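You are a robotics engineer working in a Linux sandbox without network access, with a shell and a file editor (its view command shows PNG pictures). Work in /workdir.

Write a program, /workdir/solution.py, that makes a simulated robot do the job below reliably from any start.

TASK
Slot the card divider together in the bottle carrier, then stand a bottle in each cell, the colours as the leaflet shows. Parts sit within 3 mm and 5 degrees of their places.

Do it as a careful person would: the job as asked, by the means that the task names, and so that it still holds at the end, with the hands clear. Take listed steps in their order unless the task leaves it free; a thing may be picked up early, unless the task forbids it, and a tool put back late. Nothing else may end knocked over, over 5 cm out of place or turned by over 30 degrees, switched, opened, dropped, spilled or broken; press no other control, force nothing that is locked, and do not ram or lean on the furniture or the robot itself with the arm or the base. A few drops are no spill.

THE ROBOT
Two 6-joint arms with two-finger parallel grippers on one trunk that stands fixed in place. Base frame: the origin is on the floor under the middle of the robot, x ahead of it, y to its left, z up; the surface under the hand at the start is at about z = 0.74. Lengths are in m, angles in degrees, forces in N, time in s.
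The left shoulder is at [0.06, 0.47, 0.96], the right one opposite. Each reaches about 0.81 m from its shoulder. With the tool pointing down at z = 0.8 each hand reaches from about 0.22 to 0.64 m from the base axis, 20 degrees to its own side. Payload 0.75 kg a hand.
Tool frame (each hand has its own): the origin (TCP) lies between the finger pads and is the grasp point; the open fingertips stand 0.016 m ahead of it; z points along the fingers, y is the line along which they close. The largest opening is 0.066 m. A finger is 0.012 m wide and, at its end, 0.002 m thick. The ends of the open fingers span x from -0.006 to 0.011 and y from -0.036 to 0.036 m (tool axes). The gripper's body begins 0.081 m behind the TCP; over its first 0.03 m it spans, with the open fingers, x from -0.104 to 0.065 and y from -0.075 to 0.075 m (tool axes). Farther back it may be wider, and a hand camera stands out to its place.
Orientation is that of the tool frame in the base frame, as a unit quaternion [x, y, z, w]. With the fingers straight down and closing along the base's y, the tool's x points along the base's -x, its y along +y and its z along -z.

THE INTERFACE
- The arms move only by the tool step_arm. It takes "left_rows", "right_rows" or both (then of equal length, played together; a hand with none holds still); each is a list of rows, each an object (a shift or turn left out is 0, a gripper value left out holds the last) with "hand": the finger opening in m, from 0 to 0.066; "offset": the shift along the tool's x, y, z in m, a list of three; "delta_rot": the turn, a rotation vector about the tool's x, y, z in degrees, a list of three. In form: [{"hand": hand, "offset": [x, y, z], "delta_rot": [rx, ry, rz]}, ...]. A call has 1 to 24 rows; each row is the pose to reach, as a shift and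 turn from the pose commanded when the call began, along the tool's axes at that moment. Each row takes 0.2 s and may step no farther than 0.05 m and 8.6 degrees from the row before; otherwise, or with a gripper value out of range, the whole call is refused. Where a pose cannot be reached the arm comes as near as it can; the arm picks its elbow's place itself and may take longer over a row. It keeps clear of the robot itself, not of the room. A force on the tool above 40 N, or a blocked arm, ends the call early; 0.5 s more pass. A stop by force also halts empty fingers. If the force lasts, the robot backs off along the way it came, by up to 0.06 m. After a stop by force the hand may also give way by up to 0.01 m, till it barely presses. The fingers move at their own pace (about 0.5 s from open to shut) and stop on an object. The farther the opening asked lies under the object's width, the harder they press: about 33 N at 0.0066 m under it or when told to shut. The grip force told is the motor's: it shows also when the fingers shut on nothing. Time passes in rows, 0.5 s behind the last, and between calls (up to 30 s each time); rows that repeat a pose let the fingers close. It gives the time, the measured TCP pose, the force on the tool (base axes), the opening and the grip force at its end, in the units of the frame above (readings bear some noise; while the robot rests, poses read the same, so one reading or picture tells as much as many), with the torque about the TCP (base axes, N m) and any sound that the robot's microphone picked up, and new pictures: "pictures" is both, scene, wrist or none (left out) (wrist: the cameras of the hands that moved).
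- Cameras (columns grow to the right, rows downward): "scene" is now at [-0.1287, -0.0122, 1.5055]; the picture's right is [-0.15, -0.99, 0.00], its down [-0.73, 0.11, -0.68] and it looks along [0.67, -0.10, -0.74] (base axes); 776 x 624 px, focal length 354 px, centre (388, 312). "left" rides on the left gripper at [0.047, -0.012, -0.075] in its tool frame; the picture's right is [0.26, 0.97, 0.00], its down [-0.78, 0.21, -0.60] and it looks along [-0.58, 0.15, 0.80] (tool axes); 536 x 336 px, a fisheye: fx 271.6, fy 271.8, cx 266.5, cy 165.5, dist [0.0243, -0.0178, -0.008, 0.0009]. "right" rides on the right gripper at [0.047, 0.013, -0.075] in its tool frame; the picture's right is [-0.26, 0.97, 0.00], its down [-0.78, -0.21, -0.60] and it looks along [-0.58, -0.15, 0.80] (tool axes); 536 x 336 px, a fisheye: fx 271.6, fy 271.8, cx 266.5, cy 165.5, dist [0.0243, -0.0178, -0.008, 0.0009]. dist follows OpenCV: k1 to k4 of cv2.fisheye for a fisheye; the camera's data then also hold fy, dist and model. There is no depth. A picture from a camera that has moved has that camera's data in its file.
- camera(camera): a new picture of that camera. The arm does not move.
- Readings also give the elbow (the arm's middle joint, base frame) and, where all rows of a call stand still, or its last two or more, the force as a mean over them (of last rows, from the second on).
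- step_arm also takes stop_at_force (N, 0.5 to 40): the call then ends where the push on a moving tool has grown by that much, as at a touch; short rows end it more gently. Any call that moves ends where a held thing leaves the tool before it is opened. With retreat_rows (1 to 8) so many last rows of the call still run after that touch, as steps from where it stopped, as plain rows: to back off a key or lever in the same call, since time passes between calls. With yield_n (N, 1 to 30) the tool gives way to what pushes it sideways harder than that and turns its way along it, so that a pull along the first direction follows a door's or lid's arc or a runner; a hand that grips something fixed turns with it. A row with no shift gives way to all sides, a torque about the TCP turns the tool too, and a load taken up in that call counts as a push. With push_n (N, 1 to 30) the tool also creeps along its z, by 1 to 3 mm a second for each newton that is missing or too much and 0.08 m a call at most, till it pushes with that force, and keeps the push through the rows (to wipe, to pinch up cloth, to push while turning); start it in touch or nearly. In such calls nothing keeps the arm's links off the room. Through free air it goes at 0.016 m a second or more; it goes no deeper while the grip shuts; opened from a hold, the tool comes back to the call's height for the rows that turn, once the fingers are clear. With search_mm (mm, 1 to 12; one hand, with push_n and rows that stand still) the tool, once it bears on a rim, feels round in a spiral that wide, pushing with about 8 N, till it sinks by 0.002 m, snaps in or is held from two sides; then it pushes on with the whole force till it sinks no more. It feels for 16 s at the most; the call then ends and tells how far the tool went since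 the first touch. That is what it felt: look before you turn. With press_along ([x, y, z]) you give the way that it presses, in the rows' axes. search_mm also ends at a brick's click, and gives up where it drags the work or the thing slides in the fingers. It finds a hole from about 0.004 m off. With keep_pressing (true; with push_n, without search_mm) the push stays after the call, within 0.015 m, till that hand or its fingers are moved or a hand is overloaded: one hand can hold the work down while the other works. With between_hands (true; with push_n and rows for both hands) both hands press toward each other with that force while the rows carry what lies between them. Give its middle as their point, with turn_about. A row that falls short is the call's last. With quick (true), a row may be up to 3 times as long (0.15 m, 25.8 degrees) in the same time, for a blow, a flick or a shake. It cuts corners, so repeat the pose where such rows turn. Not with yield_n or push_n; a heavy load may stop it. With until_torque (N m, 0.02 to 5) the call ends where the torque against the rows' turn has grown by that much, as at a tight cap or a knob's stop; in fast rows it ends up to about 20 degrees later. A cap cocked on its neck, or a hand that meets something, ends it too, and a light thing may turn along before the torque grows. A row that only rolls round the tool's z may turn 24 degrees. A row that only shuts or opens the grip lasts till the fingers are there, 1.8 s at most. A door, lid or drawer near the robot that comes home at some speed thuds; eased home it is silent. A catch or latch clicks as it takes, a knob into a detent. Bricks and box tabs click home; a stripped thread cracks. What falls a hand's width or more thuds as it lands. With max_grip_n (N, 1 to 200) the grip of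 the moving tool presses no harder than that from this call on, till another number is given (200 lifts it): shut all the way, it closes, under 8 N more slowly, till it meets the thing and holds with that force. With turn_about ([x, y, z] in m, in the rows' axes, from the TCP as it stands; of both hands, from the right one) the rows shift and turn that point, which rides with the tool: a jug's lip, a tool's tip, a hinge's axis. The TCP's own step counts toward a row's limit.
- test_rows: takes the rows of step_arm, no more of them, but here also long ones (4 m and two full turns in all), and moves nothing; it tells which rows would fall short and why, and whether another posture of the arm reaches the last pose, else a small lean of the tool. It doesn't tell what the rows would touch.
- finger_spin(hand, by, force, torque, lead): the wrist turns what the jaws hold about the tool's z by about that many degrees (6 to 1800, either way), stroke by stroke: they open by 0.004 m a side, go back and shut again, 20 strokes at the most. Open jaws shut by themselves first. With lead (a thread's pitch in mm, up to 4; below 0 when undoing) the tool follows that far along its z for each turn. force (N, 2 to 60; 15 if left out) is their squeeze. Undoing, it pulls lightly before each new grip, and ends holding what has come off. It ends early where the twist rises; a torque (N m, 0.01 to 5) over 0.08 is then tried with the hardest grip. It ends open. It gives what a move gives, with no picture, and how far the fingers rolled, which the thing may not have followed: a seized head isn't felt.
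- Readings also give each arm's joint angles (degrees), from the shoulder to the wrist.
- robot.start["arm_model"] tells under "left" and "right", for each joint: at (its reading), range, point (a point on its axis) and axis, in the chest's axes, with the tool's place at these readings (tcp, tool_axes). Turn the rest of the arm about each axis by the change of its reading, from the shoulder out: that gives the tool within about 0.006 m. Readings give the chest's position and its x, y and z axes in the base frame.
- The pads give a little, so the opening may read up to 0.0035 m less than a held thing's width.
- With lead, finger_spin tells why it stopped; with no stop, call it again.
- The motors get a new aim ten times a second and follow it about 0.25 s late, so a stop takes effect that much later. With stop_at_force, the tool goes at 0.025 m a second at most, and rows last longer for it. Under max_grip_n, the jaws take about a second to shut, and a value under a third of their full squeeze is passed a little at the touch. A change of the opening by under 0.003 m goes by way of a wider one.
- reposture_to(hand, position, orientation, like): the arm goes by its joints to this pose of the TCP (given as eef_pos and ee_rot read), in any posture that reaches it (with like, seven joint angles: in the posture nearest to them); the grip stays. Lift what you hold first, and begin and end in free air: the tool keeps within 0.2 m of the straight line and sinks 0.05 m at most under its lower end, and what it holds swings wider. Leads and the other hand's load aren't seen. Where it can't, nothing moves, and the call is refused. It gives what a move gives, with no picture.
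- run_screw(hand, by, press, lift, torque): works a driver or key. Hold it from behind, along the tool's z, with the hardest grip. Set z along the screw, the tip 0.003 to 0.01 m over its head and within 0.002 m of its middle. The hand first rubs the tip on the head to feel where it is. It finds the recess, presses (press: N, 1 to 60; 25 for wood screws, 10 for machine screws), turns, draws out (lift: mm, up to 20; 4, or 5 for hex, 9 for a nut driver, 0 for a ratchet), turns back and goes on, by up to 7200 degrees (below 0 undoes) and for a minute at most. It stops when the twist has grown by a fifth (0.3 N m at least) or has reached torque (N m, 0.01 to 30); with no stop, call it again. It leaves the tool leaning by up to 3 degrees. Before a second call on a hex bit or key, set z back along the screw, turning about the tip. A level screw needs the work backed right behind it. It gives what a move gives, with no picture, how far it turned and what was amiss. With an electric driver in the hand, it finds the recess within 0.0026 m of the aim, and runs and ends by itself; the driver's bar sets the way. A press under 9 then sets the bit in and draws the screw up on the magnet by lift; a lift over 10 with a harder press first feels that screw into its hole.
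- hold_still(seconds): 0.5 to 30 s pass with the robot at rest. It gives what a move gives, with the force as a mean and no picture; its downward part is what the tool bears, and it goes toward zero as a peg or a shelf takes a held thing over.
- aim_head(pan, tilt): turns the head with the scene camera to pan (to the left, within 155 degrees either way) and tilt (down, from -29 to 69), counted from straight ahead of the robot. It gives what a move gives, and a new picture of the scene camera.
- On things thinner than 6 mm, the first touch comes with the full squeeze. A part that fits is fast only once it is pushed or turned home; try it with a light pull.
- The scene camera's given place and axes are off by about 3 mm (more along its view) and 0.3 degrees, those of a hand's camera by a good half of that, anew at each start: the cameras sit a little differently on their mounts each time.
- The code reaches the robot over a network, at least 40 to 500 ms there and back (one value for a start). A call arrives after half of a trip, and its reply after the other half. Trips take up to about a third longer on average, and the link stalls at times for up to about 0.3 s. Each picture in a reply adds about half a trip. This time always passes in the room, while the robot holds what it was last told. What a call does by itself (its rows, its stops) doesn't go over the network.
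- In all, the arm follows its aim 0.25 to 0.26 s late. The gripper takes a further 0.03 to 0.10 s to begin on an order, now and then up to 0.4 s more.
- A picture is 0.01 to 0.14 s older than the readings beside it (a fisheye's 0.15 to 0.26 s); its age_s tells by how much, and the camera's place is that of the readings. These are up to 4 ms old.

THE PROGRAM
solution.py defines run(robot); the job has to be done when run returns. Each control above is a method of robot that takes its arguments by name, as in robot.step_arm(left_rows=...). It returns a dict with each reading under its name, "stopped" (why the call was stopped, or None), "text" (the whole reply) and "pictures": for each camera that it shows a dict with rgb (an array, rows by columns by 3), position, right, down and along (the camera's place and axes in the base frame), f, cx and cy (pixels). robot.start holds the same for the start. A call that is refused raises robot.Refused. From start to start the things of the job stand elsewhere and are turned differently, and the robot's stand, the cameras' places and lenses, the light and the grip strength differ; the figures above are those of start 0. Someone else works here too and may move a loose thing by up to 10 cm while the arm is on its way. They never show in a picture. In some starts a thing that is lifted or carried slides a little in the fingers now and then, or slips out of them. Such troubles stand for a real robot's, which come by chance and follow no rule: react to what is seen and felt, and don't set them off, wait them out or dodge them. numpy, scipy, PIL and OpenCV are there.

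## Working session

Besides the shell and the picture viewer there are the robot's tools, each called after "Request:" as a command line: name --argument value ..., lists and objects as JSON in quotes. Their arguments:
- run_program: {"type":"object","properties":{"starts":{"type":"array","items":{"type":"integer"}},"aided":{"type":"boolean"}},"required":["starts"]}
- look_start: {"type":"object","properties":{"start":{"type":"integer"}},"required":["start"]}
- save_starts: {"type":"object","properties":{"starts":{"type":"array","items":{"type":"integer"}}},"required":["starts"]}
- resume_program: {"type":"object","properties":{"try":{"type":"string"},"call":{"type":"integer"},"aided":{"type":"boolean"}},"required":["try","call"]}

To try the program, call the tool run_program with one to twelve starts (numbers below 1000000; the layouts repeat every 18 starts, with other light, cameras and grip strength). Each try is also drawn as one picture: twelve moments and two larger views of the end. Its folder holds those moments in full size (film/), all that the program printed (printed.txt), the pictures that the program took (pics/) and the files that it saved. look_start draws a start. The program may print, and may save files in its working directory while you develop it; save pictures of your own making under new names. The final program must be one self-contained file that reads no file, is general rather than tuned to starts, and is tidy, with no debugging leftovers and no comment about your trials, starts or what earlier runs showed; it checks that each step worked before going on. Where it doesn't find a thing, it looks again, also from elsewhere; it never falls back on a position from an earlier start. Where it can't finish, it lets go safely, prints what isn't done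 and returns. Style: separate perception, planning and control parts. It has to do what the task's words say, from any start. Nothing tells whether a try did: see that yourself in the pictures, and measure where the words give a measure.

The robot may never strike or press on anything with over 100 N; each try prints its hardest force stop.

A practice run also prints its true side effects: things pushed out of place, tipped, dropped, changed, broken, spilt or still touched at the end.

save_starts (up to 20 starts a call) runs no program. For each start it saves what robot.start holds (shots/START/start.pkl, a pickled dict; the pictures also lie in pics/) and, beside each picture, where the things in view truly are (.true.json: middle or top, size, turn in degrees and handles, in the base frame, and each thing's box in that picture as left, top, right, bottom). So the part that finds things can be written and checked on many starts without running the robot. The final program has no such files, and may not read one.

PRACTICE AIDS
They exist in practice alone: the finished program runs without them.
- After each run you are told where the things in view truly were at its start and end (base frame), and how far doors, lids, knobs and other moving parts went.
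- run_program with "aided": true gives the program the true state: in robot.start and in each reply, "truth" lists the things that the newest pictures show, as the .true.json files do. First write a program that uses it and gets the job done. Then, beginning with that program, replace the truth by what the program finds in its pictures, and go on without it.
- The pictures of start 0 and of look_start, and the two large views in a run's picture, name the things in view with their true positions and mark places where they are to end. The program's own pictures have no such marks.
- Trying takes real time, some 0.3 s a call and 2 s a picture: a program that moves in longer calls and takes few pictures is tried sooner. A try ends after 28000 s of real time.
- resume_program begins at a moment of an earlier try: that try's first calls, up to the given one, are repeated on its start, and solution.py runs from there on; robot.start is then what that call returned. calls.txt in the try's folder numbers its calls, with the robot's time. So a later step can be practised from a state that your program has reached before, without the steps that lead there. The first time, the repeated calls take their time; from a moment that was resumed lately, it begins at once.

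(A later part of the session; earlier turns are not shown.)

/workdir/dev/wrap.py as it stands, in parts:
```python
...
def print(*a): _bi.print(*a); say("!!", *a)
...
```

```bash
cd /workdir && cat src/a_geometry.py src/e_plan.py
```

```text
"""Slot the card divider into the bottle carrier and fill its cells as the leaflet shows.

Parts: geometry (frames, sizes, the arms' kinematics), perception (contour fits, the survey of the table, the leaflet),
planning (clearance, grasps, paths) and control (arm motion, skills, the job).
Lengths are in metres, angles in radians; a pose is a 4 x 4 matrix, a twist is [shift, rotation vector].
"""
import itertools
from collections import Counter
from dataclasses import dataclass, replace

import cv2
import numpy as np
from scipy.ndimage import map_coordinates, maximum_filter
from scipy.spatial import KDTree
from scipy.spatial.transform import Rotation, Slerp

# ======================================================================================================================
# Geometry
# ======================================================================================================================

MM = 0.001
DEG = np.pi / 180
X, Y, Z = np.eye(3)
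SIDES = ("left", "right")

TABLE = 0.74
# A thing's frame is at the middle of its foot, x along its length, z up.
SIZE = {
    "carrier": np.array([0.205, 0.105, 0.055]),
    "mat": np.array([0.2596, 0.1596, 0.002]),
    "long": np.array([0.196, 0.003, 0.082]),
    "short": np.array([0.096, 0.003, 0.082]),
    "stand": np.array([0.040, 0.028, 0.018]),
    "bottle": np.array([0.042, 0.042, 0.138]),
    "leaflet": np.array([0.420, 0.002, 0.297]),
}
STRIPS = ("long", "short")
WALL = 0.004
FLOOR = 0.004
PITCH = 0.05
PLACE_TOLERANCE, LEAN_TOLERANCE = 3 * MM, 4 * DEG
STRIP_HEIGHT = SIZE["long"][2]
# The middles of a strip's slots, which reach from its top or its foot to half its height.
SLOTS = {"long": np.outer([-PITCH, 0, PITCH], X) + 0.75 * STRIP_HEIGHT * Z, "short": 0.25 * STRIP_HEIGHT * Z[None]}
SLOT_WIDTH = 0.004
BOTTLE_RADIUS, BOTTLE_HEIGHT, CAP_RADIUS, CAP_HEIGHT = 0.021, 0.138, 0.010, 0.018
BOTTLE_WEIGHT = 1.1
BOTTLE_PROFILE = [(0.019, 0.0), (0.021, 0.002), (0.021, 0.088), (0.0165, 0.099), (0.008, 0.107)]


def unit(v):
    return v / (np.linalg.norm(v, axis=-1, keepdims=True) + 1e-12)


def rot(axis, angle):
    """Rotation matrix (or a stack of them) about a unit axis."""
    k = np.cross(np.eye(3), axis)
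    angle = np.asarray(angle, float)[..., None, None]
    return np.eye(3) + np.sin(angle) * k + (1 - np.cos(angle)) * (k @ k)


def pose(position=(0, 0, 0), rotation=np.eye(3)):
    position = np.asarray(position, float)
    T = np.zeros(np.broadcast_shapes(position.shape[:-1], rotation.shape[:-2]) + (4, 4))
    T[..., :3, :3], T[..., :3, 3], T[..., 3, 3] = rotation, position, 1
    return T


def on_table(x, y, yaw=0.0, height=0.0):
    return pose([x, y, TABLE + height], rot(Z, yaw))


def inverse(T):
    return np.linalg.inv(T)


def carry(T, points):
    """Points given in the frame T, in the frame that T is given in."""
    return np.asarray(points, float) @ T[:3, :3].T + T[:3, 3]


def shifted(T, shift):
    return pose(shift) @ T


def twisted(T, twist, pivot):
    """The pose turned about the pivot and shifted."""
    R = Rotation.from_rotvec(twist[3:]).as_matrix()
    return pose(pivot - R @ pivot + twist[:3], R) @ T


def twist_between(A, B, pivot):
    """The twist about the pivot that takes pose A to pose B."""
    D = B @ inverse(A)
    return np.r_[carry(D, pivot) - pivot, Rotation.from_matrix(D[:3, :3]).as_rotvec()]


def repivot(old, new):
    """Matrix that turns a twist about one pivot into the same motion about another."""
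    M = np.eye(6)
    M[:3, 3:] = np.cross(np.asarray(new) - old, np.eye(3))
    return M


def line(A, B, steps):
    """Poses from A (left out) straight to B."""
    twist = twist_between(A, B, A[:3, 3])
    return np.array([twisted(A, twist * (k + 1) / steps, A[:3, 3]) for k in range(steps)])


def heading(v):
    return np.arctan2(v[..., 1], v[..., 0])


def lean(T):
    return np.arccos(np.clip(T[2, 2], -1, 1))


def flat_distance(A, B):
    return np.linalg.norm(A[:2, 3] - B[:2, 3])


def tool_rotation(azimuth, tilt, roll=np.pi):
    """Fingers tilted from straight down toward the azimuth; at a roll of pi the hand's camera is on top."""
    return rot(Z, azimuth) @ rot(Y, np.pi - np.asarray(tilt)) @ rot(Z, roll)


HALF_TURN = pose(rotation=rot(Z, np.pi))


class Chain:
    """Kinematics of one arm, both as its motors read and as it truly stands.

    `errors` holds six joint offsets, six sags per N m of gravity torque, a shift of the whole arm, and the twist of
    the hand's camera on its mount. `slack` is what these left unexplained in the last picture.
    """

    UPPER_ARM = np.array([0.05955, 0.0, 0.3])
    FOREARM = 0.3
    HAND = 0.1997
    ERROR_SPREAD = np.r_[np.array([2, 1.5, 2, 3.5, 3, 4, 0.01, 0.1, 0.3, 0.3, 0.3, 0.3]) * DEG,
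                         [8 * MM] * 3, [1.3 * MM] * 3, [0.2 * DEG] * 3]

    def __init__(self, side, start):
        model = start["arm_model"][side]
        limits = np.delete(model["range"], 2, axis=0) * DEG
        self.side = side
        self.signs = np.array([-1, 1, 1, -1, 1, -1]) if model["axis"][0][2] < 0 else np.ones(6)
        self.low, self.high = limits.T
        self.shoulder = np.array(model["point"][1]) + np.round(start["chest position"], 3)
        self.errors = np.zeros(len(self.ERROR_SPREAD))
        self.slack = np.eye(4)

    def links(self, q):
        """Elbow, wrist and the rotations of the six links."""
        rotations = [rot(Z, q[..., 0])]
        for k, axis in enumerate((Y, Y, Z, Y, Z), 1):
            rotations.append(rotations[-1] @ rot(axis, q[..., k]))
        elbow = self.shoulder + rotations[1] @ self.UPPER_ARM
        return elbow, elbow + rotations[2][..., 2] * self.FOREARM, rotations

    def read_pose(self, q):
        _, wrist, rotations = self.links(q)
        return pose(wrist + rotations[5][..., 2] * self.HAND, rotations[5])

    def gravity(self, q, burden=0.0):
        """Torque about each joint of the arm's weight and of a weight in the fingers."""
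        elbow, wrist, R = self.links(q)
        weights = [(1, 7.8, self.shoulder + R[1] @ [0.02, 0, 0.21]), (2, 2.9, elbow + R[2] @ [0, 0, 0.105]),
                   (3, 3.9, elbow + R[2] @ [0, 0, 0.25]), (4, 1.1, wrist + R[4] @ [0, 0, 0.047]),
                   (5, 5.9, wrist + R[5] @ [-0.024, 0, 0.11]), (5, burden, wrist + R[5] @ [0, 0, self.HAND])]
        origins = [self.shoulder, self.shoulder, elbow, wrist, wrist, wrist]
        axes = [R[k][..., column] for k, column in enumerate((2, 1, 1, 2, 1, 2))]
        torque = np.zeros(q.shape)
        for joint, (link, weight, centre) in itertools.product(range(1, 6), weights):
            if link >= joint:
                arm, axis = centre - origins[joint], axes[joint]
                torque[..., joint] += weight * (arm[..., 0] * axis[..., 1] - arm[..., 1] * axis[..., 0])
        return torque

    def true_joints(self, q, errors=None):
        errors = self.errors if errors is None else errors
        return q + errors[..., :6] + errors[..., 6:12] * self.gravity(q)

    def modelled_pose(self, q, errors):
        return shifted(self.read_pose(self.true_joints(q, errors)), errors[..., 12:15])

    def true_pose(self, q):
        return self.modelled_pose(q, self.errors) @ self.slack

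    def wrist_offset(self, T):
        """From the shoulder to the wrist for a true tool pose."""
        return T[..., :3, 3] - T[..., :3, 2] * self.HAND - self.errors[12:15] - self.shoulder

    def solve(self, T):
        """Joint readings at which the tool truly has the pose T (elbow up); NaN beyond reach."""
        T = T @ inverse(self.slack)
        wrist = self.wrist_offset(T)
        span, upper = np.linalg.norm(wrist, axis=-1), np.linalg.norm(self.UPPER_ARM)
        crank = np.arctan2(self.UPPER_ARM[0], self.UPPER_ARM[2])
        with np.errstate(invalid="ignore"):
            elbow = np.arccos((span ** 2 - upper ** 2 - self.FOREARM ** 2) / (2 * upper * self.FOREARM)) + crank
            rise = np.arccos((span ** 2 + upper ** 2 - self.FOREARM ** 2) / (2 * upper * span))
        shoulder = np.arccos(wrist[..., 2] / span) - rise - crank
        M = np.swapaxes(rot(Z, heading(wrist)) @ rot(Y, shoulder + elbow), -1, -2) @ T[..., :3, :3]
        true = np.stack([heading(wrist), shoulder, elbow, np.arctan2(M[..., 1, 2], M[..., 0, 2]),
                         np.arccos(np.clip(M[..., 2, 2], -1, 1)), np.arctan2(M[..., 2, 1], -M[..., 2, 0])], -1)
        q = true - self.errors[:6]
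        return q - self.errors[6:12] * self.gravity(q)

    def divide(self, stops, shift, turn):
        """Joint angles from the first stop (left out) through the others, no step moving the tool by more."""
        path = []
        for a, b in zip(stops, stops[1:]):
            steps, excess = 0, np.inf
            while excess > 1:
                steps = max(steps + 1, int(steps * min(excess, 100)))
                q = np.linspace(a, b, steps + 1)
                T = self.read_pose(q)
                D = inverse(T[:-1]) @ T[1:]
                excess = max(np.linalg.norm(D[:, :3, 3], axis=1).max() / shift, np.abs(b - a).max() / steps / 2 / turn,
                             Rotation.from_matrix(D[:, :3, :3]).magnitude().max() / turn)
            path.extend(q[1:])

    def jacobian(self, q):
        """Twist of the tool about its TCP for each joint."""
        elbow, wrist, R = self.links(q)
        tcp = wrist + R[5][:, 2] * self.HAND
        axes = np.array([R[k][:, column] for k, column in enumerate((2, 1, 1, 2, 1, 2))])
        origins = np.array([self.shoulder, self.shoulder, elbow, wrist, wrist, wrist])
        return np.c_[np.cross(axes, tcp - origins), axes].T

    def joints_from(self, reply):
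        """Joint angles that best agree with both the rounded joint readings and the read tool pose."""
        q = np.delete(reply[self.side + "_joint angles"], 2) * DEG * self.signs
        read = pose(reply[self.side + "_eef_pos"], Rotation.from_quat(reply[self.side + "_ee_rot"]).as_matrix())
        weight = 1 / np.r_[[0.2 * MM] * 3, [0.05 * DEG] * 3]
        rows = np.r_[self.jacobian(q) * weight[:, None], np.eye(6) / (0.035 * DEG)]
        gap = twist_between(self.read_pose(q), read, read[:3, 3]) * weight
        return q + np.linalg.lstsq(rows, np.r_[gap, np.zeros(6)], rcond=None)[0]


# ======================================================================================================================
# Planning: clearance, routes and viewpoints
# ======================================================================================================================

WIDE_OPEN = 0.066
LONGEST_SPAN = 0.601


def joined(balls):
    """One set of balls out of several, each for one posture or many."""
    return (np.concatenate([centres.reshape(-1, 3) for centres, _ in balls]),
            np.concatenate([np.broadcast_to(radii, centres.shape[:-1]).ravel() for centres, radii in balls]))


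class Room:
    """What an arm has to keep clear of: the table (or a higher level), things and the other arm's balls."""

    def __init__(self, things, balls=None, level=TABLE):
        self.solids = solids_among(things)
        self.balls, self.level = balls, level

    def clearance(self, centres, radii):
        """The least gap of each set of balls, counted up to 5 cm."""
        points = centres.reshape(-1, 3)
        gaps = points[:, 2] - self.level
        for T, half, rounding in self.solids:
            near = (np.abs(points - T[:3, 3]) < np.abs(T[:3, :3]) @ half + 0.095).all(1)
            beyond = np.maximum(np.abs((points[near] - T[:3, 3]) @ T[:3, :3]) - half + [rounding, rounding, 0], 0)
            beside = np.maximum(np.hypot(beyond[:, 0], beyond[:, 1]) - rounding, 0)
            gaps[near] = np.minimum(gaps[near], np.hypot(beside, beyond[:, 2]))
        if self.balls is not None:
            distances, nearest = KDTree(self.balls[0]).query(points, 4)
            gaps = np.minimum(gaps, (distances - self.balls[1][nearest]).min(1))
        return np.minimum((gaps.reshape(centres.shape[:-1]) - radii).min(-1), 0.05)


def workable(chain, q):
    """Whether postures lie inside the joints' ranges, with neither elbow nor wrist straight or folded up."""
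    margin = np.array([4, 1, 4, 4, 8, 4]) * DEG
    inside = ((q > chain.low + margin) & (q < chain.high - margin)).all(-1)
    wrist_bend = q[..., 4] + min(chain.errors[4], 0)
    return inside & (q[..., 2] > 20 * DEG) & (q[..., 2] < 155 * DEG) & (wrist_bend > 9 * DEG)


def level_path(chain, stops):
    """A path through four stops on which the tool only turns as it must between the first and the last."""
    q = np.concatenate([np.linspace(a, b, 10) for a, b in zip(stops, stops[1:])])
    T, swing = chain.true_pose(q), rot(Z, q[:, 0])
    ends = Rotation.from_matrix((np.swapaxes(swing, 1, 2) @ T[:, :3, :3])[[0, -1]])
    R = swing @ Slerp([0, 1], ends)(np.clip((np.arange(30) - 10) / 9, 0, 1)).as_matrix()
    return chain.solve(pose(T[:, :3, 3] + (R - T[:, :3, :3])[:, :, 2] * chain.HAND, R))


def paced(chain, stops):
    """The path through the stops in rows of even length, shorter ones at both ends."""
    q = np.r_[[stops[0]], chain.divide(stops, 0.02, 5 * DEG)]
    T = chain.read_pose(q)
    D = inverse(T[:-1]) @ T[1:]
    length = np.r_[0, np.cumsum(np.max([np.linalg.norm(D[:, :3, 3], axis=1) / 0.028,
                                        Rotation.from_matrix(D[:, :3, :3]).magnitude() / (7 * DEG),
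                                        np.abs(np.diff(q, axis=0)).max(1) / (10 * DEG)], axis=0) + 1e-9)]
    marks = np.cumsum(np.r_[0.35, 0.7, np.ones(max(int(length[-1]) - 1, 0)), 0.7, 0.35])
    marks *= length[-1] / marks[-1]
    return np.transpose([np.interp(marks, length, column) for column in q.T])


def plan_route(chain, start, goal, tool_balls, room, upright=False, margin=0.015):
    """Rows from one posture to another, drawing the hand up and in on the way as far as needed; or None."""
    ends = room.clearance(*arm_balls(chain, np.array([start, goal]), tool_balls))
    for share, high in itertools.product((0, 0.15, 0.3, 0.5, 0.75, 1), ([5, 70], [-25, 110])):
        lifted = [q + share * np.r_[0, np.array(high) * DEG - q[1:3], 0, 0, 0] for q in (start, goal)]
        stops = np.array([start, *lifted, goal])
        if upright:
            stops = level_path(chain, stops)
            if not (np.abs(np.diff(stops, axis=0)) < 1).all() or (np.abs(stops[:, 3:]) > chain.high[3:] - DEG).any():
                continue
        path = paced(chain, stops)
        rows = np.arange(len(path))
        needed = np.minimum(np.minimum(ends[0] + 0.004 * rows, ends[1] + 0.004 * rows[::-1]) - 2 * MM, margin)
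        if (room.clearance(*arm_balls(chain, path, tool_balls)) >= needed).all():
            return path
    return None


def parked(chain, q):
    """A posture beside the work, out of the scene camera's way."""
    return np.r_[np.array([20 * np.sign(chain.shoulder[1]), -20, 108, 0, 88]) * DEG, np.clip(q[5], -2.7, 2.7)]


FROM_ABOVE = [(tilt, np.pi) for tilt in (25 * DEG, 37 * DEG, 50 * DEG, 62 * DEG)]
< truncated lines 334-488 >
...1:15].reshape(4, -1)
    aside = np.c_[x, 0 * x, z] * (SIZE[kind] / 2 - 0.016)
    face = pose(aside + [0, -OVER_CARD, STRIP_HEIGHT / 2], rot(X, np.pi / 2))
    return (face @ pose(rotation=tool_rotation(azimuths * DEG, tilts * DEG)) @ pose(-FINGERTIP),
            (tilts / 30) ** 2 + 100 * np.linalg.norm(aside, axis=1))


def bite(kind, grasps):
    """How far the fingertips reach below the thing's top."""
    return SIZE[kind][2] - grasps[..., 2, 3] - grasps[..., 2, :3] @ FINGERTIP


def ways_round(kind, T):
    """The poses in which the thing looks the same."""
    turns = 36 if kind == "bottle" else 2
    return T @ pose(rotation=rot(Z, np.arange(turns) * 2 * np.pi / turns))


def ways_to_take(thing):
    """As ways_round; a strip may also be taken by fingers that lean across it. These aim a little beyond the strip,
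    since it pushes them back and would bind in its stand if it leaned with them."""
    poses = ways_round(thing.kind, thing.pose)
    if thing.kind == "bottle":
        return poses
    leans = np.r_[0, mirrored(np.arange(3, 19, 1.5)[:, None], 0).ravel()] * DEG
    hinge = Z * (STRIP_HEIGHT + 5 * MM)
    return (poses[:, None] @ pose(hinge, rot(X, leans)) @ pose(-hinge)).reshape(-1, 4, 4)


def find_stations(chain, kind, poses, choices, room, opening, straight, rises=RISES):
    """The best station for each grasp and each way that the wrist is rolled. The hand must be able to go straight
    up by `straight`, and the thing has to be clear of the room above that."""
    grasps, grasp_costs = choices
    T, pull = raised(chain, (poses[:, None] @ grasps)[:, :, None], rises)
    q = chain.solve(T)
    across = np.linalg.norm(poses[:, :3, 2] - poses[0, :3, 2], axis=1)
    wrench = np.outer(across, bite(kind, grasps))
    able = workable(chain, q).all(-1) & ~pull[..., rises <= straight].any(-1) & (wrench < 2.3 * MM)
    way, grasp = np.nonzero(able & (np.abs(np.diff(q, axis=-2)) < 1).all((-1, -2)))
    q, pull = q[way, grasp], pull[way, grasp]
    gap = room.clearance(*arm_balls(chain, q, hand_balls(opening))).min(-1)
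    for index in np.unique(grasp):
        load = arm_balls(chain, q[grasp == index][:, rises > straight], load_balls(kind, inverse(grasps[index])))
        drawn_in = pull[grasp == index][:, rises > straight] > 0
        gap[grasp == index] = np.minimum(gap[grasp == index],
                                         np.where(drawn_in, room.clearance(*load), 1).min(-1, initial=1))
    cost = (grasp_costs[grasp] + across[way] / DEG + 8 * wrench[way, grasp] / MM + np.exp((0.008 - gap) / 0.004)
            + np.exp((36 * DEG - q[:, rises <= straight, 2].min(-1)) / (8 * DEG)) + 10 * pull[:, -1]
            + np.exp((20 * DEG - q[..., 4].min(-1)) / (8 * DEG)) + np.exp((q[:, 0, 1] - 66 * DEG) / (2 * DEG))
            + np.exp((np.abs(q[..., 5]).max(-1) - 168 * DEG) / (5 * DEG)) + 0.2 * np.abs(np.pi - np.abs(q[:, 0, 5])))
    return {(grasp[k], q[k, 0, 5] > 0): Station(chain, poses[way[k]], grasps[grasp[k]], q[k], opening, cost[k])
            for k in np.argsort(-cost) if gap[k] > 3 * MM}


def all_legs(starts, ends):
    """The pairs of stations with one grasp, the cheapest first."""
    return sorted((Leg(a, b, a.cost + b.cost + 0.2 * travel(a.joints[-1], b.joints[-1]))
                   for (grasp, _), a in starts.items() for (other_grasp, _), b in ends.items() if grasp == other_grasp),
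                  key=lambda leg: leg.cost)


def best_leg(kind, starts, ends):
    """The cheapest leg or None; a bottle is not swung round to the wrist's other roll."""
    return next((leg for leg in all_legs(starts, ends)
                 if kind != "bottle" or leg.start.joints[0, 5] * leg.end.joints[0, 5] > 0), None)


def total(legs):
    return sum(leg.cost + 2.5 for leg in legs) if legs and all(legs) else np.inf


def plan_move(chains, thing, goal, others, spots=(), held=None):
    """The legs that bring the thing to the goal, or None. Between two legs a strip goes from hand to hand and a
    bottle stands on one of the spots. `held` is the station of a hand that has the thing already."""
    if thing.fallen:
        rescue = plan_rescue(chains, thing, others, held)
        onward = rescue and plan_move(chains, replace(thing, fallen=False), goal, others, spots, rescue[1].start)
        return onward and [rescue[0], *onward]
    kind, room, choices = thing.kind, Room(others), grasps_for(thing.kind)
    if held:
        choices = np.r_[choices[0], [held.grasp]], np.r_[choices[1], 0]

    def stations(poses):
        inside = overlaps(Thing(kind, poses[0]), [other for other in others if other.kind == "carrier"])
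        opening, straight = (OPENING_INSIDE[kind], RISES[3]) if inside else (OPENING_OUTSIDE[kind], RISES[1])
        return {chain: {key: station for key, station
                        in find_stations(chain, kind, poses, choices, room, opening, straight).items()
                        if not inside or kind == "bottle" or bite(kind, station.grasp) > 0.012} for chain in chains}

    def legs(starts, ends):
        return [best_leg(kind, starts[chain], ends[chain]) for chain in starts]

    starts = ({held.chain: {(len(choices[0]) - 1, held.joints[0, 5] > 0): held}} if held
              else stations(ways_to_take(thing)))
    if not any(starts.values()):
        return None
    ends = stations(ways_round(kind, goal))
    plans = [[leg] for leg in legs(starts, ends)]
    if min(map(total, plans)) > 6 and any(ends.values()):
        if kind == "bottle":
            vias = [stations(ways_round(kind, spot)) for spot in spots]
        else:
            vias = [{chain: meeting(chain, kind, choices, room, x, y) for chain in chains}
                    for x in (0.34, 0.42) for y in (-0.05, 0.05)]
        plans += [[first, second] for via in vias for first in legs(starts, via) for second in legs(via, ends)
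                  if first and second and (kind == "bottle" or first.end.chain is not second.start.chain)]
    best = min(plans, key=total)
    return best if total(best) < np.inf else None


def meeting(chain, kind, choices, room, x, y):
    """Stations at a strip that is held up across the table, each hand keeping to its own end."""
    T = on_table(x, y, -np.sign(chain.shoulder[1]) * np.pi / 2, RISES[-1] + 0.01)
    stations = find_stations(chain, kind, T[None], choices, room, OPENING_OUTSIDE[kind], 1.0, RISES[:3])
    return {key: station for key, station in stations.items() if carry(station.grasp, -0.1 * Z)[0] < -0.078}


def plan_rescue(chains, thing, others, held=None):
    """The legs by which one hand picks up a fallen part and holds it upright for the other to take; or None."""
    kind, room, opening, plans = thing.kind, Room(others), OPENING_FALLEN[thing.kind], []
    choices = (held.grasp[None], np.zeros(1)) if held else grasps_for_fallen(kind)
    for giver, taker in itertools.permutations(chains, 2):
        if held:
            starts = {(0, True): held} if held.chain is giver else {}
        else:
            starts = find_stations(giver, kind, ways_round(kind, thing.pose), choices, room, opening, RISES[1])
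        # The giving hand points toward the other arm's side, so that the arms do not cross.
        yaws = -np.sign(giver.shoulder[1]) * np.arange(30, 91, 15) * DEG - heading(choices[0][0, :3, 2])
        for x, height in itertools.product((0.36, 0.46), (0.2, 0.3)) if starts else ():
            ends = find_stations(giver, kind, on_table(x, 0, yaws, height), choices, room, opening, 1.0, RISES[:3])
            for leg in all_legs(starts, ends)[:4]:
                beside = Room(others, arm_balls(giver, leg.end.joints[0], hand_balls(opening)))
                takings = find_stations(taker, kind, ways_round(kind, leg.end.pose), grasps_for(kind), beside,
                                        OPENING_OUTSIDE[kind], 1.0, RISES[:3])
                plans += [[leg, Leg(taking, taking, taking.cost)] for taking in takings.values()]
    return min(plans, key=total, default=None)


def slides(strip, others):
    """The poses to which a lying strip can slide without running into anything; first those that are near, have room
    round them and lie toward the robot."""
    normal = strip.pose[:3, 1] * np.copysign(1, strip.pose[2, 1])
    sinking = Z * (TABLE + SIZE[strip.kind][1] / 2 - strip.middle[2])
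    flattening = unit(np.cross(normal, Z)) * np.arccos(min(normal[2], 1))
    balls, rated = load_balls(strip.kind, np.eye(4)), []
    for length, azimuth in itertools.product((0.05, 0.08, 0.12, 0.17, 0.23), np.arange(24) * 15 * DEG):
        twist = np.r_[rot(Z, azimuth) @ X * length + sinking, flattening]
        poses = [twisted(strip.pose, share * twist, strip.middle) for share in np.linspace(0, 1, 12)]
        centres = np.array([carry(T, balls[:, :3]) for T in poses])
        gaps = np.transpose([Room([other], level=0).clearance(centres, balls[:, 3]) for other in others])
        in_area = ((centres[-1, :, :2] > WORK_AREA[0]) & (centres[-1, :, :2] < WORK_AREA[1])).all()
        if in_area and gaps[-1].min() > 0 and (gaps > np.minimum(gaps[0], 0) - MM).all():
            rated.append((length + twist[0] / 2 - 3 * min(gaps[-1].min(), 0.03), poses[-1]))
    return [T for _, T in sorted(rated, key=lambda pair: pair[0])]


def plan_drag(chains, strip, others):
    """The leg by which a hand draws a lying strip over the table to where it can be picked up; or None."""
    def stations(chain, T):
        return find_stations(chain, strip.kind, ways_round(strip.kind, T), presses_on(strip.kind), Room(others),
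                             OPENING_INSIDE[strip.kind], RISES[1])

    starts = {chain: stations(chain, strip.pose) for chain in chains}
    for goal in slides(strip, others) if any(starts.values()) else ():
        legs = [leg for chain in chains if starts[chain] for leg in all_legs(starts[chain], stations(chain, goal))]
        if legs and total(plan_rescue(chains, replace(strip, pose=goal), others)) < 20:
            return min(legs, key=lambda leg: leg.cost)
    return None


def free_spots(things):
    """Places on the table with room round a bottle, those that both arms reach best first."""
    spots = np.mgrid[0.27:0.66:0.03, -0.54:0.4:0.03, TABLE:TABLE + 1].reshape(3, -1).T
    column = spots[:, None] + np.outer([0, 0.06, 0.12], Z)
    spots = spots[Room(things, level=0).clearance(column, np.array([0.01, 0.035, 0.035])) > 0.03]
    return [pose(spot) for spot in spots[np.argsort(np.hypot(spots[:, 0] - 0.06, np.abs(spots[:, 1]) + 0.47))]]


def spread_out(spots, count):
    return [thing.pose for thing in apart([Thing("bottle", spot) for spot in spots], 0.07)[:count]]


def plan_filling(chains, table, place, parts, relays, without=()):
    """The one of the parts for a place, and its legs. Of like parts, one farther left goes to a place farther left."""
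    parts = sorted((part for part in parts if place.takes(part)), key=lambda part: part.pose[1, 3])
    if place.kind == "bottle" and any(other.colour == place.colour and other.offset[0, 3] > place.offset[0, 3]
                                      for other in table.open_places):
        parts.reverse()
    options = []
    for rank, part in enumerate(parts):
        legs = plan_move(chains, part, table.in_carrier(place.offset), table.things(part, *without), relays)
        options.append((total(legs) + 4 * rank, part, legs))
        if options[-1][0] < 4 * rank + 8:
            break
    return min(options, key=lambda option: option[0], default=(0, None, None))[1:]


def plan_aside(chains, table, thing, spots, held=None):
    """The legs that put a thing down well away from the carrier and the strips, or None. What a hand holds already
    may have to go nearer to them."""
    busy, others = [table.carrier, *table.stands], table.things(thing)
    spots = [spot for spot in spots
             if flat_distance(spot, thing.pose) > 0.05 and has_room(replace(thing, pose=spot), others, 0)]
    for least, most in [(0.26, np.inf), (0.2, 0.26), (0.0, 0.2)][:3 if held else 1]:
        zone = [spot for spot in spots if least < min(flat_distance(spot, other.pose) for other in busy) <= most]
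        legs = min((plan_move(chains, thing, spot, others, held=held) for spot in spread_out(zone, 5)),
                   key=total, default=None)
        if legs:
            return legs
    return None


def walled_in_later(chains, table):
    """The loose bottles that will be much harder to get at once the carrier is full."""
    def cost(bottle, others):
        found = [find_stations(chain, "bottle", ways_to_take(bottle), grasps_for("bottle"), Room(others),
                               OPENING_OUTSIDE["bottle"], RISES[1]) for chain in chains]
        return min((station.cost for stations in found for station in stations.values()), default=np.inf)

    bottles = table.standing_bottles
    full = table.things(*bottles) + [Thing("bottle", table.in_carrier(cell.offset)) for cell in table.cells]
    return [bottle for bottle in bottles if cost(bottle, full) > cost(bottle, table.things(bottle)) + 5]


def plan_step(chains, table, spots, load=None, held=None):
    """The thing to move next, its place (None for a bottle that is only put aside) and its legs; or None.
    What a hand holds comes first, then a fallen bottle, what stands amiss in the carrier or would get walled in."""
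    place, relays = table.open_places[0], spread_out(spots, 6)
    for part in [load] if load else table.loose:
        legs = part.fallen and part.kind == "bottle" and plan_rescue(chains, part, table.things(part), held)
        if legs:
            return part, None, legs
    urgent = [load] if load else [part for part in table.loose if overlaps(part, [table.carrier])]
    for first in urgent or (walled_in_later(chains, table) if place.kind == "bottle" else []):
        legs = place.takes(first) and plan_move(chains, first, table.in_carrier(place.offset), table.things(first),
                                                relays, held)
        if legs:
            return first, place, legs
        legs = first.kind == "bottle" and plan_aside(chains, table, first, spots, held)
        if legs:
            return first, None, legs
    if load:
        return None
    part, legs = plan_filling(chains, table, place, urgent or table.loose, relays)
    if total(legs) > 8:
        bottles = table.standing_bottles
        free_part, free_legs = plan_filling(chains, table, place, urgent or table.loose, relays, bottles)
        if total(free_legs) < total(legs) - 5:
            swept = joined([station.swept(station.opening) for leg in free_legs for station in (leg.start, leg.end)])
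            gaps = {bottle: Room([bottle], level=0).clearance(*swept) for bottle in bottles if bottle is not free_part}
            for bottle in sorted((bottle for bottle in gaps if gaps[bottle] < 0.01), key=gaps.get):
                aside = plan_aside(chains, table, bottle, spots)
                if aside:
                    return bottle, None, aside
    return (part, place, legs) if legs else None
```

```bash
cd /workdir && cat src/f_arm.py
```

```text
# ======================================================================================================================
# Control: moving an arm
# ======================================================================================================================

RUN_UP = 9 * MM
# The share of a miss that the next try allows for; the rest is scatter.
LEARNING = 0.35


class Trouble(Exception):
    """A step did not work."""


class NotSeen(Trouble):
    """A picture does not show a thing where it was thought to be."""


class Arm:
    """Drives one arm along joint paths, leading each joint by its sag and by the friction in its way of travel."""

    SAG = np.array([0, 0.165, 0.18, 0.55, 0.55, 0]) * DEG
    FRICTION = np.array([0.27, 0.18, 0.40, 0.14, 0.11, 0.28]) * DEG
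    FRICTION_PER_LOAD = np.array([0, 0.077, 0, 0.15, 0, 0]) * DEG
    REVERSAL = np.array([0.05, 0.1, 0.12, 0.15, 0.15, 0.2]) * DEG
    LEAST_ELBOW = 17 * DEG

    def __init__(self, robot, side):
        self.robot, self.side = robot, side
        self.chain = Chain(side, robot.start)
        self.load = self.in_hand = None
        self.note(robot.start)
        self.calibration = Calibration(self.chain, self.q, robot.start["pictures"][side])
        self.command = self.resting_command()

    def note(self, reply):
        self.q = self.chain.joints_from(reply)
        self.opening = reply[self.side + "_gripper_width"]
        if self.load:
            self.load.pose = self.pose @ self.in_hand

    @property
    def pose(self):
        return self.chain.true_pose(self.q)

    def tool_balls(self):
        balls = hand_balls(self.opening)
        return np.r_[balls, load_balls(self.load.kind, self.in_hand)] if self.load else balls

    def balls(self):
        return arm_balls(self.chain, self.q, hand_balls(self.opening))

    def trail(self, q, way):
        """How far the joints come to rest from their command after travelling this way."""
        torque = self.chain.gravity(q, BOTTLE_WEIGHT if self.load and self.load.kind == "bottle" else 0.0)
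        return self.SAG * torque - way * (self.FRICTION + self.FRICTION_PER_LOAD * np.abs(torque))

    def resting_command(self):
        return self.q - self.trail(self.q, 0.0)

    def anchor(self):
        """In free air: command an absolute pose, so that later steps, which are relative, start from a known one."""
        self.command = self.resting_command()
        T = self.chain.read_pose(self.command)
        like = np.insert(self.command * self.chain.signs / DEG, 2, 0.0)
        self.note(self.robot.reposture_to(hand=self.side, position=T[:3, 3].tolist(), like=like.tolist(),
                                          orientation=Rotation.from_matrix(T[:3, :3]).as_quat().tolist()))

    def send(self, commands, opening=None, **options):
        """Play joint commands as rows, as many calls as that takes."""
        commands = self.chain.divide([self.command, *commands], 0.045, 8 * DEG)
        for first in range(0, len(commands), 24):
            part = commands[first:first + 24]
            steps = inverse(self.chain.read_pose(self.command)) @ self.chain.read_pose(part)
            rows = [{"offset": T[:3, 3].round(6).tolist(),
                     "delta_rot": Rotation.from_matrix(T[:3, :3]).as_rotvec(degrees=True).round(4).tolist()}
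                    for T in steps]
            if opening is not None:
                rows = [dict(row, hand=opening) for row in rows]
            reply = self.robot.step_arm(**{self.side + "_rows": rows}, **options)
            self.note(reply)
            self.command = part[-1]
            if reply["stopped"] or "out of reach" in reply["text"]:
                self.command = self.resting_command()
                raise Trouble(f"the {self.side} arm stopped: {reply['stopped'] or 'out of reach'}")

    def follow(self, path, opening=None):
        """Move through the joint readings of the path, one row each."""
        if np.isnan(path).any():
            raise Trouble(f"the {self.side} arm does not reach")
        commands, way = [], np.zeros(6)
        for before, q in zip([self.q, *path], path):
            way = np.clip(way + (q - before) / self.REVERSAL, -1, 1)
            commands.append(q - self.trail(q, way))
        low = np.where(np.arange(6) == 2, self.LEAST_ELBOW, self.chain.low + 0.5 * DEG)
        self.send(np.clip(commands, low, self.chain.high - 0.5 * DEG), opening)

    def glide(self, *goals, step=0.012):
        """Move the tool in straight lines through true poses."""
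        poses = [self.pose]
        for goal in goals:
            twist = twist_between(poses[-1], goal, goal[:3, 3])
            rows = int(max(np.linalg.norm(twist[:3]) / step, np.linalg.norm(twist[3:]) / (2 * DEG))) + 1
            poses.extend(line(poses[-1], goal, rows))
        self.follow(self.chain.solve(np.array(poses[1:])))

    def settle(self, goal, point, tolerance, tries=4):
        """Come down to a pose, anew from just above till a point of the tool's frame is where it should be.
        Shorter corrections would get lost in the joints' friction."""
        aim = goal
        for _ in range(tries):
            run_up = [shifted(aim, RUN_UP * Z)] if self.pose[2, 3] < aim[2, 3] + RUN_UP else []
            self.glide(*run_up, aim, step=7 * MM)
            miss = carry(self.pose, point) - carry(goal, point)
            if np.linalg.norm(miss * [1, 1, 0.5]) < tolerance:
                break
            aim = shifted(aim, -LEARNING * miss.clip(-3 * MM, 3 * MM))

    def move_over(self, T, first, last, opening=None):
        """Move up or down between two heights above a pose, gently at both ends."""
        share = (1 - np.cos(np.linspace(0, np.pi, int(abs(last - first) / 0.018) + 3)[1:])) / 2
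        self.follow(self.chain.solve(raised(self.chain, T, first + share * (last - first))[0]), opening)

    def rise(self, height):
        self.move_over(self.pose, 0.0, height)

    def grip(self, opening):
        self.send([self.resting_command()], opening)

    def feels(self, thing):
        """Whether the shut fingers stand as far apart as the thing keeps them."""
        low, high = (0.011, 0.024) if thing.kind == "bottle" else (0.001, 0.008)
        return low < self.opening < high or (thing.fallen and 0.034 < self.opening < 0.05)

    def let_go(self, opening):
        self.load = None
        self.grip(opening)

    def load_play(self):
        """How the load may sit otherwise than thought: it can slide and swivel between the pads."""
        turn = [2, 3, 1] if self.load.fallen else [0.7, 1.8, 0.7] if self.load.kind == "bottle" else [0.5, 3, 0.5]
        return play_in(self.pose, [self.load], np.array([3, 1.2, 3]) * MM, np.array(turn) * DEG)
```

```bash
cd /workdir && grep -n -i "reach" runs/034_start419/calls.txt | cut -c1-700 | head; sed -n '640,655p' runs/034_start419/calls.txt | cut -c1-400; python3 - <<'E'
import pickle
L=pickle.load(open('runs/034_start419/log.pkl','rb'))
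print(type(L),len(L))
for i,e in enumerate(L):
    s=str(e)
    if 'out of reach' in s:
        print(i, type(e), [type(x) for x in e] if isinstance(e,(tuple,list)) else e.keys())
        r=[x for x in e if isinstance(x,dict) and 'text' in x] if isinstance(e,(tuple,list)) else [e]
        for x in r: print(x['text'])
        print(e[1] if isinstance(e,(tuple,list)) else '')
        break
E
```

```text
640 1104.9 s camera
641 1108.7 s step_arm
642 1109.8 s hold_still
643 1109.9 s camera
644 1132.2 s step_arm
645 1137.7 s step_arm
646 1139.7 s step_arm
647 1140.8 s hold_still
648 1140.9 s camera
649 1143.0 s step_arm
650 1143.8 s reposture_to
651 1145.8 s step_arm
652 1146.6 s reposture_to
653 1149.5 s step_arm
654 1150.6 s aim_head
655 1150.7 s camera
<class 'tuple'> 2
1 <class 'list'> [<class 'tuple'>, <class 'tuple'>, <class 'tuple'>, <class 'tuple'>, <class 'tuple'>, <class 'tuple'>, <class 'tuple'>, <class 'tuple'>, <class 'tuple'>, <class 'tuple'>, <class 'tuple'>, <class 'tuple'>, <class 'tuple'>, <class 'tuple'>, <class 'tuple'>, <class 'tuple'>, <class 'tuple'>, <class 'tuple'>, <class 'tuple'>, <class 'tuple'>, <class 'tuple'>, <class 'tuple'>, <class 'tuple'>, <class 'tuple'>, <class 'tuple'>, <class 'tuple'>, <class 'tuple'>, <class 'tuple'>, <class 'tuple'>, <class 'tuple'>, <class 'tuple'>, <class 'tuple'>, <class 'tuple'>, <class 'tuple'>, <class 'tuple'>, <class 'tuple'>, <class 'tuple'>, <class 'tuple'>, <class 'tuple'>, <class 'tuple'>, <class 'tuple'>, <class 'tuple'>, <class 'tuple'>, <class 'tuple'>, <class 'tuple'>, <class 'tuple'>, <class 'tuple'>, <class 'tuple'>, <class 'tuple'>, <class 'tuple'>, <class 'tuple'>, <class 'tuple'>, <class 'tuple'>, <class 'tuple'>, <class 'tuple'>, <class 'tuple'>, <class 'tuple'>, <class 'tuple'>, <class 'tuple'>,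 <class 'tuple'>, <class 'tuple'>, <class 'tuple'>, <class 'tuple'>, <class 'tuple'>, <class 'tuple'>, <class 'tuple'>, <class 'tuple'>, <class 'tuple'>, <class 'tuple'>, <class 'tuple'>, <class 'tuple'>, <class 'tuple'>, <class 'tuple'>, <class 'tuple'>, <class 'tuple'>, <class 'tuple'>, <class 'tuple'>, <class 'tuple'>, <class 'tuple'>, <class 'tuple'>, <class 'tuple'>, <class 'tuple'>, <class 'tuple'>, <class 'tuple'>, <class 'tuple'>, <class 'tuple'>, <class 'tuple'>, <class 'tuple'>, <class 'tuple'>, <class 'tuple'>, <class 'tuple'>, <class 'tuple'>, <class 'tuple'>, <class 'tuple'>, <class 'tuple'>, <class 'tuple'>, <class 'tuple'>, <class 'tuple'>, <class 'tuple'>, <class 'tuple'>, <class 'tuple'>, <class 'tuple'>, <class 'tuple'>, <class 'tuple'>, <class 'tuple'>, <class 'tuple'>, <class 'tuple'>, <class 'tuple'>, <class 'tuple'>, <class 'tuple'>, <class 'tuple'>, <class 'tuple'>, <class 'tuple'>, <class 'tuple'>, <class 'tuple'>, <class 'tuple'>, <class 'tuple'>, <class 'tuple'>, <class 'tuple'>, <class 'tuple'>, <class 'tuple'>, <class 'tuple'>, <class 'tuple'>, <class 'tuple'>, <class 'tuple'>, <class 'tuple'>, <class 'tuple'>, <class 'tuple'>, <class 'tuple'>, <class 'tuple'>, <class 'tuple'>, <class 'tuple'>, <class 'tuple'>, <class 'tuple'>, <class 'tuple'>, <class 'tuple'>, <class 'tuple'>, <class 'tuple'>, <class 'tuple'>, <class 'tuple'>, <class 'tuple'>, <class 'tuple'>, <class 'tuple'>, <class 'tuple'>, <class 'tuple'>, <class 'tuple'>, <class 'tuple'>, <class 'tuple'>, <class 'tuple'>, <class 'tuple'>, <class 'tuple'>, <class 'tuple'>, <class 'tuple'>, <class 'tuple'>, <class 'tuple'>, <class 'tuple'>, <class 'tuple'>, <class 'tuple'>, <class 'tuple'>, <class 'tuple'>, <class 'tuple'>, <class 'tuple'>, <class 'tuple'>, <class 'tuple'>, <class 'tuple'>,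 <class 'tuple'>, <class 'tuple'>, <class 'tuple'>, <class 'tuple'>, <class 'tuple'>, <class 'tuple'>, <class 'tuple'>, <class 'tuple'>]
('reposture_to', {'hand': 'right', 'position': [0.31125172687111297, -0.562120119564923, 1.0769791899979637], 'like': [-20.028763958901646, -20.625725983579343, 0.0, 107.9263970970943, -0.14275194141055045, 87.56102768685147, 154.52586953664814], 'orientation': [0.9978664916805636, 0.047451294377484764, 0.040855520970944005, 0.01848420539860316]}, {'stopped': None, 'text': 't: 1000.1\nleft_eef_pos: [0.3109, 0.561, 1.0715]\nleft_ee_rot: [0.349, 0.937, 0.024, 0.028]\nleft_wrist_force: [-0.5, 0.3, -0.3]\nleft_torque: [-0.03, 0.07, -0.03]\nleft_gripper_width: 0.0661\nleft_grasp_force: 0.0\nleft_joint angles: [-19.8, -20.2, 0.0, 108.5, -0.1, 87.6, -60.7]\nleft_elbow: [0.0136, 0.4514, 1.2629]\nright_eef_pos: [0.31, -0.5618, 1.0717]\nright_ee_rot: [0.998, 0.047, 0.033, 0.015]\nright_wrist_force: [-1.0, 0.1, -0.6]\nright_torque: [0.01, -0.01, 0.05]\nright_gripper_width: 0.0658\nright_grasp_force: 0.0\nright_joint angles: [-20.1, -20.3, 0.0, 108.6, -0.1, 87.5, 154.4]\nright_elbow: [0.0186, -0.4527, 1.2615]\nchest position: [-0.0, -0.0001, 0.96]\nchest axes: [[1.0, 0.0, 0.0], [0.0, 1.0, 0.0], [0.0, 0.0, 1.0]]\nhead pan, tilt: [-6.0, 49.9]', 't': 1000.1, 'left_eef_pos': [0.3109, 0.561, 1.0715], 'left_ee_rot': [0.349, 0.937, 0.024, 0.028], 'left_wrist_force': [-0.5, 0.3, -0.3], 'left_torque': [-0.03, 0.07, -0.03], 'left_gripper_width': 0.0661, 'left_grasp_force': 0.0, 'left_joint angles': [-19.8, -20.2, 0.0, 108.5, -0.1, 87.6, -60.7], 'left_elbow': [0.0136, 0.4514, 1.2629], 'right_eef_pos': [0.31, -0.5618, 1.0717], 'right_ee_rot': [0.998, 0.047, 0.033, 0.015], 'right_wrist_force': [-1.0, 0.1, -0.6], 'right_torque': [0.01, -0.01, 0.05], 'right_gripper_width':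 0.0658, 'right_grasp_force': 0.0, 'right_joint angles': [-20.1, -20.3, 0.0, 108.6, -0.1, 87.5, 154.4], 'right_elbow': [0.0186, -0.4527, 1.2615], 'chest position': [-0.0, -0.0001, 0.96], 'chest axes': [[1.0, 0.0, 0.0], [0.0, 1.0, 0.0], [0.0, 0.0, 1.0]], 'head pan, tilt': [-6.0, 49.9], 'truth': [{'name': 'long divider strip', 'centre': [0.565, 0.051, 0.787], 'size': [0.196, 0.003, 0.082], 'yaw': -90.0, 'tilt': 0, 'foot_top_z': [0.746, 0.828]}, {'name': 'short divider strip', 'centre': [0.566, 0.05, 0.787], 'size': [0.096, 0.003, 0.082], 'yaw': 0.0, 'tilt': 0, 'foot_top_z': [0.746, 0.828]}, {'name': 'short divider strip', 'centre': [0.566, 0.001, 0.787], 'size': [0.096, 0.003, 0.082], 'yaw': 0.0, 'tilt': 0, 'foot_top_z': [0.746, 0.828]}, {'name': 'short divider strip', 'centre': [0.566, 0.1, 0.787], 'size': [0.096, 0.003, 0.082], 'yaw': 0.0, 'tilt': 0, 'foot_top_z': [0.746, 0.828]}, {'name': 'miniature bottle', 'centre': [0.591, -0.025, 0.815], 'size': [0.044, 0.044, 0.138], 'yaw': 67.0, 'tilt': 0, 'foot_top_z': [0.746, 0.884]}, {'name': 'miniature bottle', 'centre': [0.218, -0.421, 0.762], 'size': [0.044, 0.044, 0.138], 'yaw': 25.0, 'tilt': 90, 'foot_top_z': [0.736, 0.788]}, {'name': 'miniature bottle', 'centre': [0.591, 0.025, 0.815], 'size': [0.044, 0.044, 0.138], 'yaw': 67.0, 'tilt': 0, 'foot_top_z': [0.746, 0.884]}, {'name': 'miniature bottle', 'centre': [0.541, 0.074, 0.815], 'size': [0.044, 0.044, 0.138], 'yaw': -143.0, 'tilt': 0, 'foot_top_z': [0.746, 0.884]}, {'name': 'miniature bottle', 'centre': [0.59, 0.076, 0.815], 'size': [0.044, 0.044, 0.138], 'yaw': -123.0, 'tilt': 0, 'foot_top_z': [0.746, 0.884]}, {'name': 'miniature bottle', 'centre': [0.541, 0.026, 0.815], 'size': [0.044, 0.044, 0.138], 'yaw': 145.0, 'tilt': 0, 'foot_top_z': [0.746, 0.884]}, {'name': 'miniature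 bottle', 'centre': [0.592, 0.126, 0.815], 'size': [0.044, 0.044, 0.138], 'yaw': 124.0, 'tilt': 0, 'foot_top_z': [0.746, 0.884]}, {'name': 'miniature bottle', 'centre': [0.794, -0.309, 0.809], 'size': [0.044, 0.044, 0.138], 'yaw': -161.0, 'tilt': 0, 'foot_top_z': [0.74, 0.878]}], 'pictures': {}})
```

```bash
cd /workdir && cat src/h_job.py
```

```text
# ======================================================================================================================
# Control: the job
# ======================================================================================================================

HEAD_AIMS = [(-6, 50), (12, 46), (-22, 54)]
OVERVIEWS = {"left": [(0.42, 0.28), (0.62, 0.28), (0.62, 0.05)],
             "right": [(0.33, -0.1), (0.62, -0.14), (0.62, -0.42), (0.36, -0.42)]}
CALIBRATION_VIEWS = 5
MOST_STEPS, MOST_TROUBLES = 150, 6


class Job:
    def __init__(self, robot):
        self.robot, self.table = robot, Table()
        self.rig = Rig(robot, self.table)
        self.scene = None
        self.surveys = 0
        # The part that a hand last went for and, if that was to take it, the station at which it did.
        self.part = self.source = None

    def park_arms(self):
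        for arm in self.rig.arms:
            self.rig.park(arm, right_of_way=True)

    def find_carrier(self):
        """With the arms out of the way, find the carrier in the scene camera, turning the head if need be."""
        self.park_arms()
        for pan, tilt in HEAD_AIMS:
            self.robot.aim_head(pan=pan, tilt=tilt)
            self.scene = self.rig.scene_view()
            if self.table.find_fixtures([self.scene]):
                return
        raise NotSeen("the carrier or the leaflet is not to be seen")

    def calibrate(self, arm):
        """Look at the carrier from several postures to learn how the arm truly stands."""
        views = []
        for _ in range(2 * CALIBRATION_VIEWS):
            if len(arm.calibration.sightings) >= CALIBRATION_VIEWS:
                return views
            goal = plan_calibration_view(arm.calibration, arm.q, self.table.carrier, self.rig.room(arm))
            if goal is not None:
                self.rig.travel(arm, goal)
                views += self.rig.look([arm], self.table.landmarks, [], [self.table.carrier])
        raise Trouble(f"the {arm.side} hand's camera does not show the carrier well enough")

    def overview(self, arm):
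        """Pictures of the arm's half of the table, from somewhat other places at each survey."""
        views, table = [], self.table
        aside = rot(Z, 2.4 * self.surveys) @ X * min(self.surveys, 1) * 0.05
        for x, y in OVERVIEWS[arm.side]:
            aim = aside + [x, y, TABLE + 0.06]
            goal = plan_overview(arm.calibration, arm.q, aim, table.carrier, self.rig.room(arm))
            if goal is not None:
                self.rig.travel(arm, goal)
                views += self.rig.look([arm], table.landmarks, [table.carrier_play()])
        return views

    def survey(self):
        """Find all parts with the hands' cameras, looking again from elsewhere while one is missing."""
        table, views = self.table, []
        self.find_carrier()
        for _ in range(3):
            for arm in reversed(self.rig.arms):
                self.rig.park(self.rig.other(arm), right_of_way=True)
                views += self.calibrate(arm) + self.overview(arm)
            self.surveys += 1
            table.take_stock(views, self.scene)
            if self.surveys > 1:
                table.add_dropped(views, self.scene)
            if not table.lacking():
                self.rig.surveyed = True
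                return
        raise Trouble("no part found for the " + ", ".join(place.name for place in table.lacking()))

    def holding(self):
        """The load of the hand that has one, and how that hand stands."""
        arm = next((arm for arm in self.rig.arms if arm.load), None)
        return (arm.load, Station(arm.chain, arm.load.pose, inverse(arm.in_hand), arm.q[None])) if arm else (None, None)

    def spots(self):
        things = self.table.things(self.holding()[0])
        return [spot for spot in free_spots(things) if looks_bare(self.scene, spot, things)]

    def draw_clear(self):
        """Draw a strip that lies where no hand can pick it up to a better place. Whether there was a way."""
        place = self.table.open_places[0]
        for part in self.table.loose:
            if part.fallen and part.kind in STRIPS and place.takes(part) and part is not self.part:
                leg = plan_drag([arm.chain for arm in self.rig.arms], part, self.table.things(part))
                if leg:
                    self.part, self.source = part, None
                    drag(self.rig, part, leg)
                    return True
        return False

    def step(self):
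        """Do the one thing that brings the next open place nearer to being filled."""
        rig, table = self.rig, self.table
        for arm in rig.arms:
            arm.chain.slack = np.eye(4)
        load, held = self.holding()
        plan = plan_step([arm.chain for arm in rig.arms], table, self.spots(), load, held)
        rescue_failed = self.source and self.part.fallen
        if not load and (plan is None or rescue_failed) and self.draw_clear():
            return
        if plan is None:
            self.put_down()
            raise Trouble(f"no way to fill the {table.open_places[0].name}")
        thing, place, legs = plan
        if not load:
            self.part, self.source = thing, legs[0].start
            take(rig, thing, self.source)
        elif len(legs) == 1 and place:
            Insertion(rig, legs[0].end, place).carry_out()
        elif thing.kind == "bottle" and not thing.fallen:
            set_down(rig, legs[0].end)
        else:
            hand_over(rig, legs[0].end, legs[1].start)

    def lift_hands(self):
        for arm in self.rig.arms:
            if arm.load and not arm.feels(arm.load):
                self.table.forget(arm.load)
                arm.let_go(OPENING_INSIDE[arm.load.kind])
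            lowest = arm.load.pose[2, 3] if arm.load else arm.pose[2, 3] - 0.03
            if lowest < TABLE + RISES[-1] - 0.01:
                arm.rise(TABLE + RISES[-1] - lowest)
            arm.anchor()

    def put_down(self):
        """Put a strip or a fallen part back where the hand took it; stand any other load on a free spot."""
        load, held = self.holding()
        if not load:
            return
        if held.chain is self.source.chain and (load.fallen or load.kind in STRIPS):
            set_down(self.rig, self.source)
            return
        legs = plan_aside([held.chain], self.table, load, self.spots(), held)
        if legs:
            set_down(self.rig, legs[0].end)

    def recover(self, trouble):
        """Lift the hands clear. A bottle in hand is put down for a new grip; with empty hands all is surveyed anew."""
        self.lift_hands()
        load = self.holding()[0]
        if not load:
            self.table.forget(self.part)
            self.rig.surveyed = False
            return
        if load.kind == "bottle" and not load.fallen:
            self.put_down()
        if isinstance(trouble, NotSeen):
            self.find_carrier()

    def work(self):
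        """Fill the places one by one; give up where one and the same place has seen too many troubles."""
        troubles, trouble = Counter(), Trouble()
        for _ in range(MOST_STEPS):
            places = self.table.open_places
            if not places or troubles[places[0]] > MOST_TROUBLES:
                break
            try:
                if trouble:
                    self.recover(trouble)
                trouble = None
                if self.rig.surveyed:
                    self.step()
                else:
                    self.survey()
            except (Trouble, self.robot.Refused) as error:
                print(f"Trouble: {error}.")
                trouble = error
                troubles[places[0]] += 1

    def finish(self):
        """Put down what a hand still holds, take the hands away, and tell how far the job is done."""
        for action in (self.lift_hands, self.put_down, self.park_arms):
            try:
                action()
            except (Trouble, self.robot.Refused) as error:
                print(f"Trouble: {error}.")
        if self.table.open_places:
            print("Not done: nothing sits in the " + ", ".join(place.name for place in self.table.open_places) + ".")
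        else:
            print("Done: the divider and all bottles are in place.")


def run(robot):
    job = Job(robot)
    job.work()
    job.finish()
```

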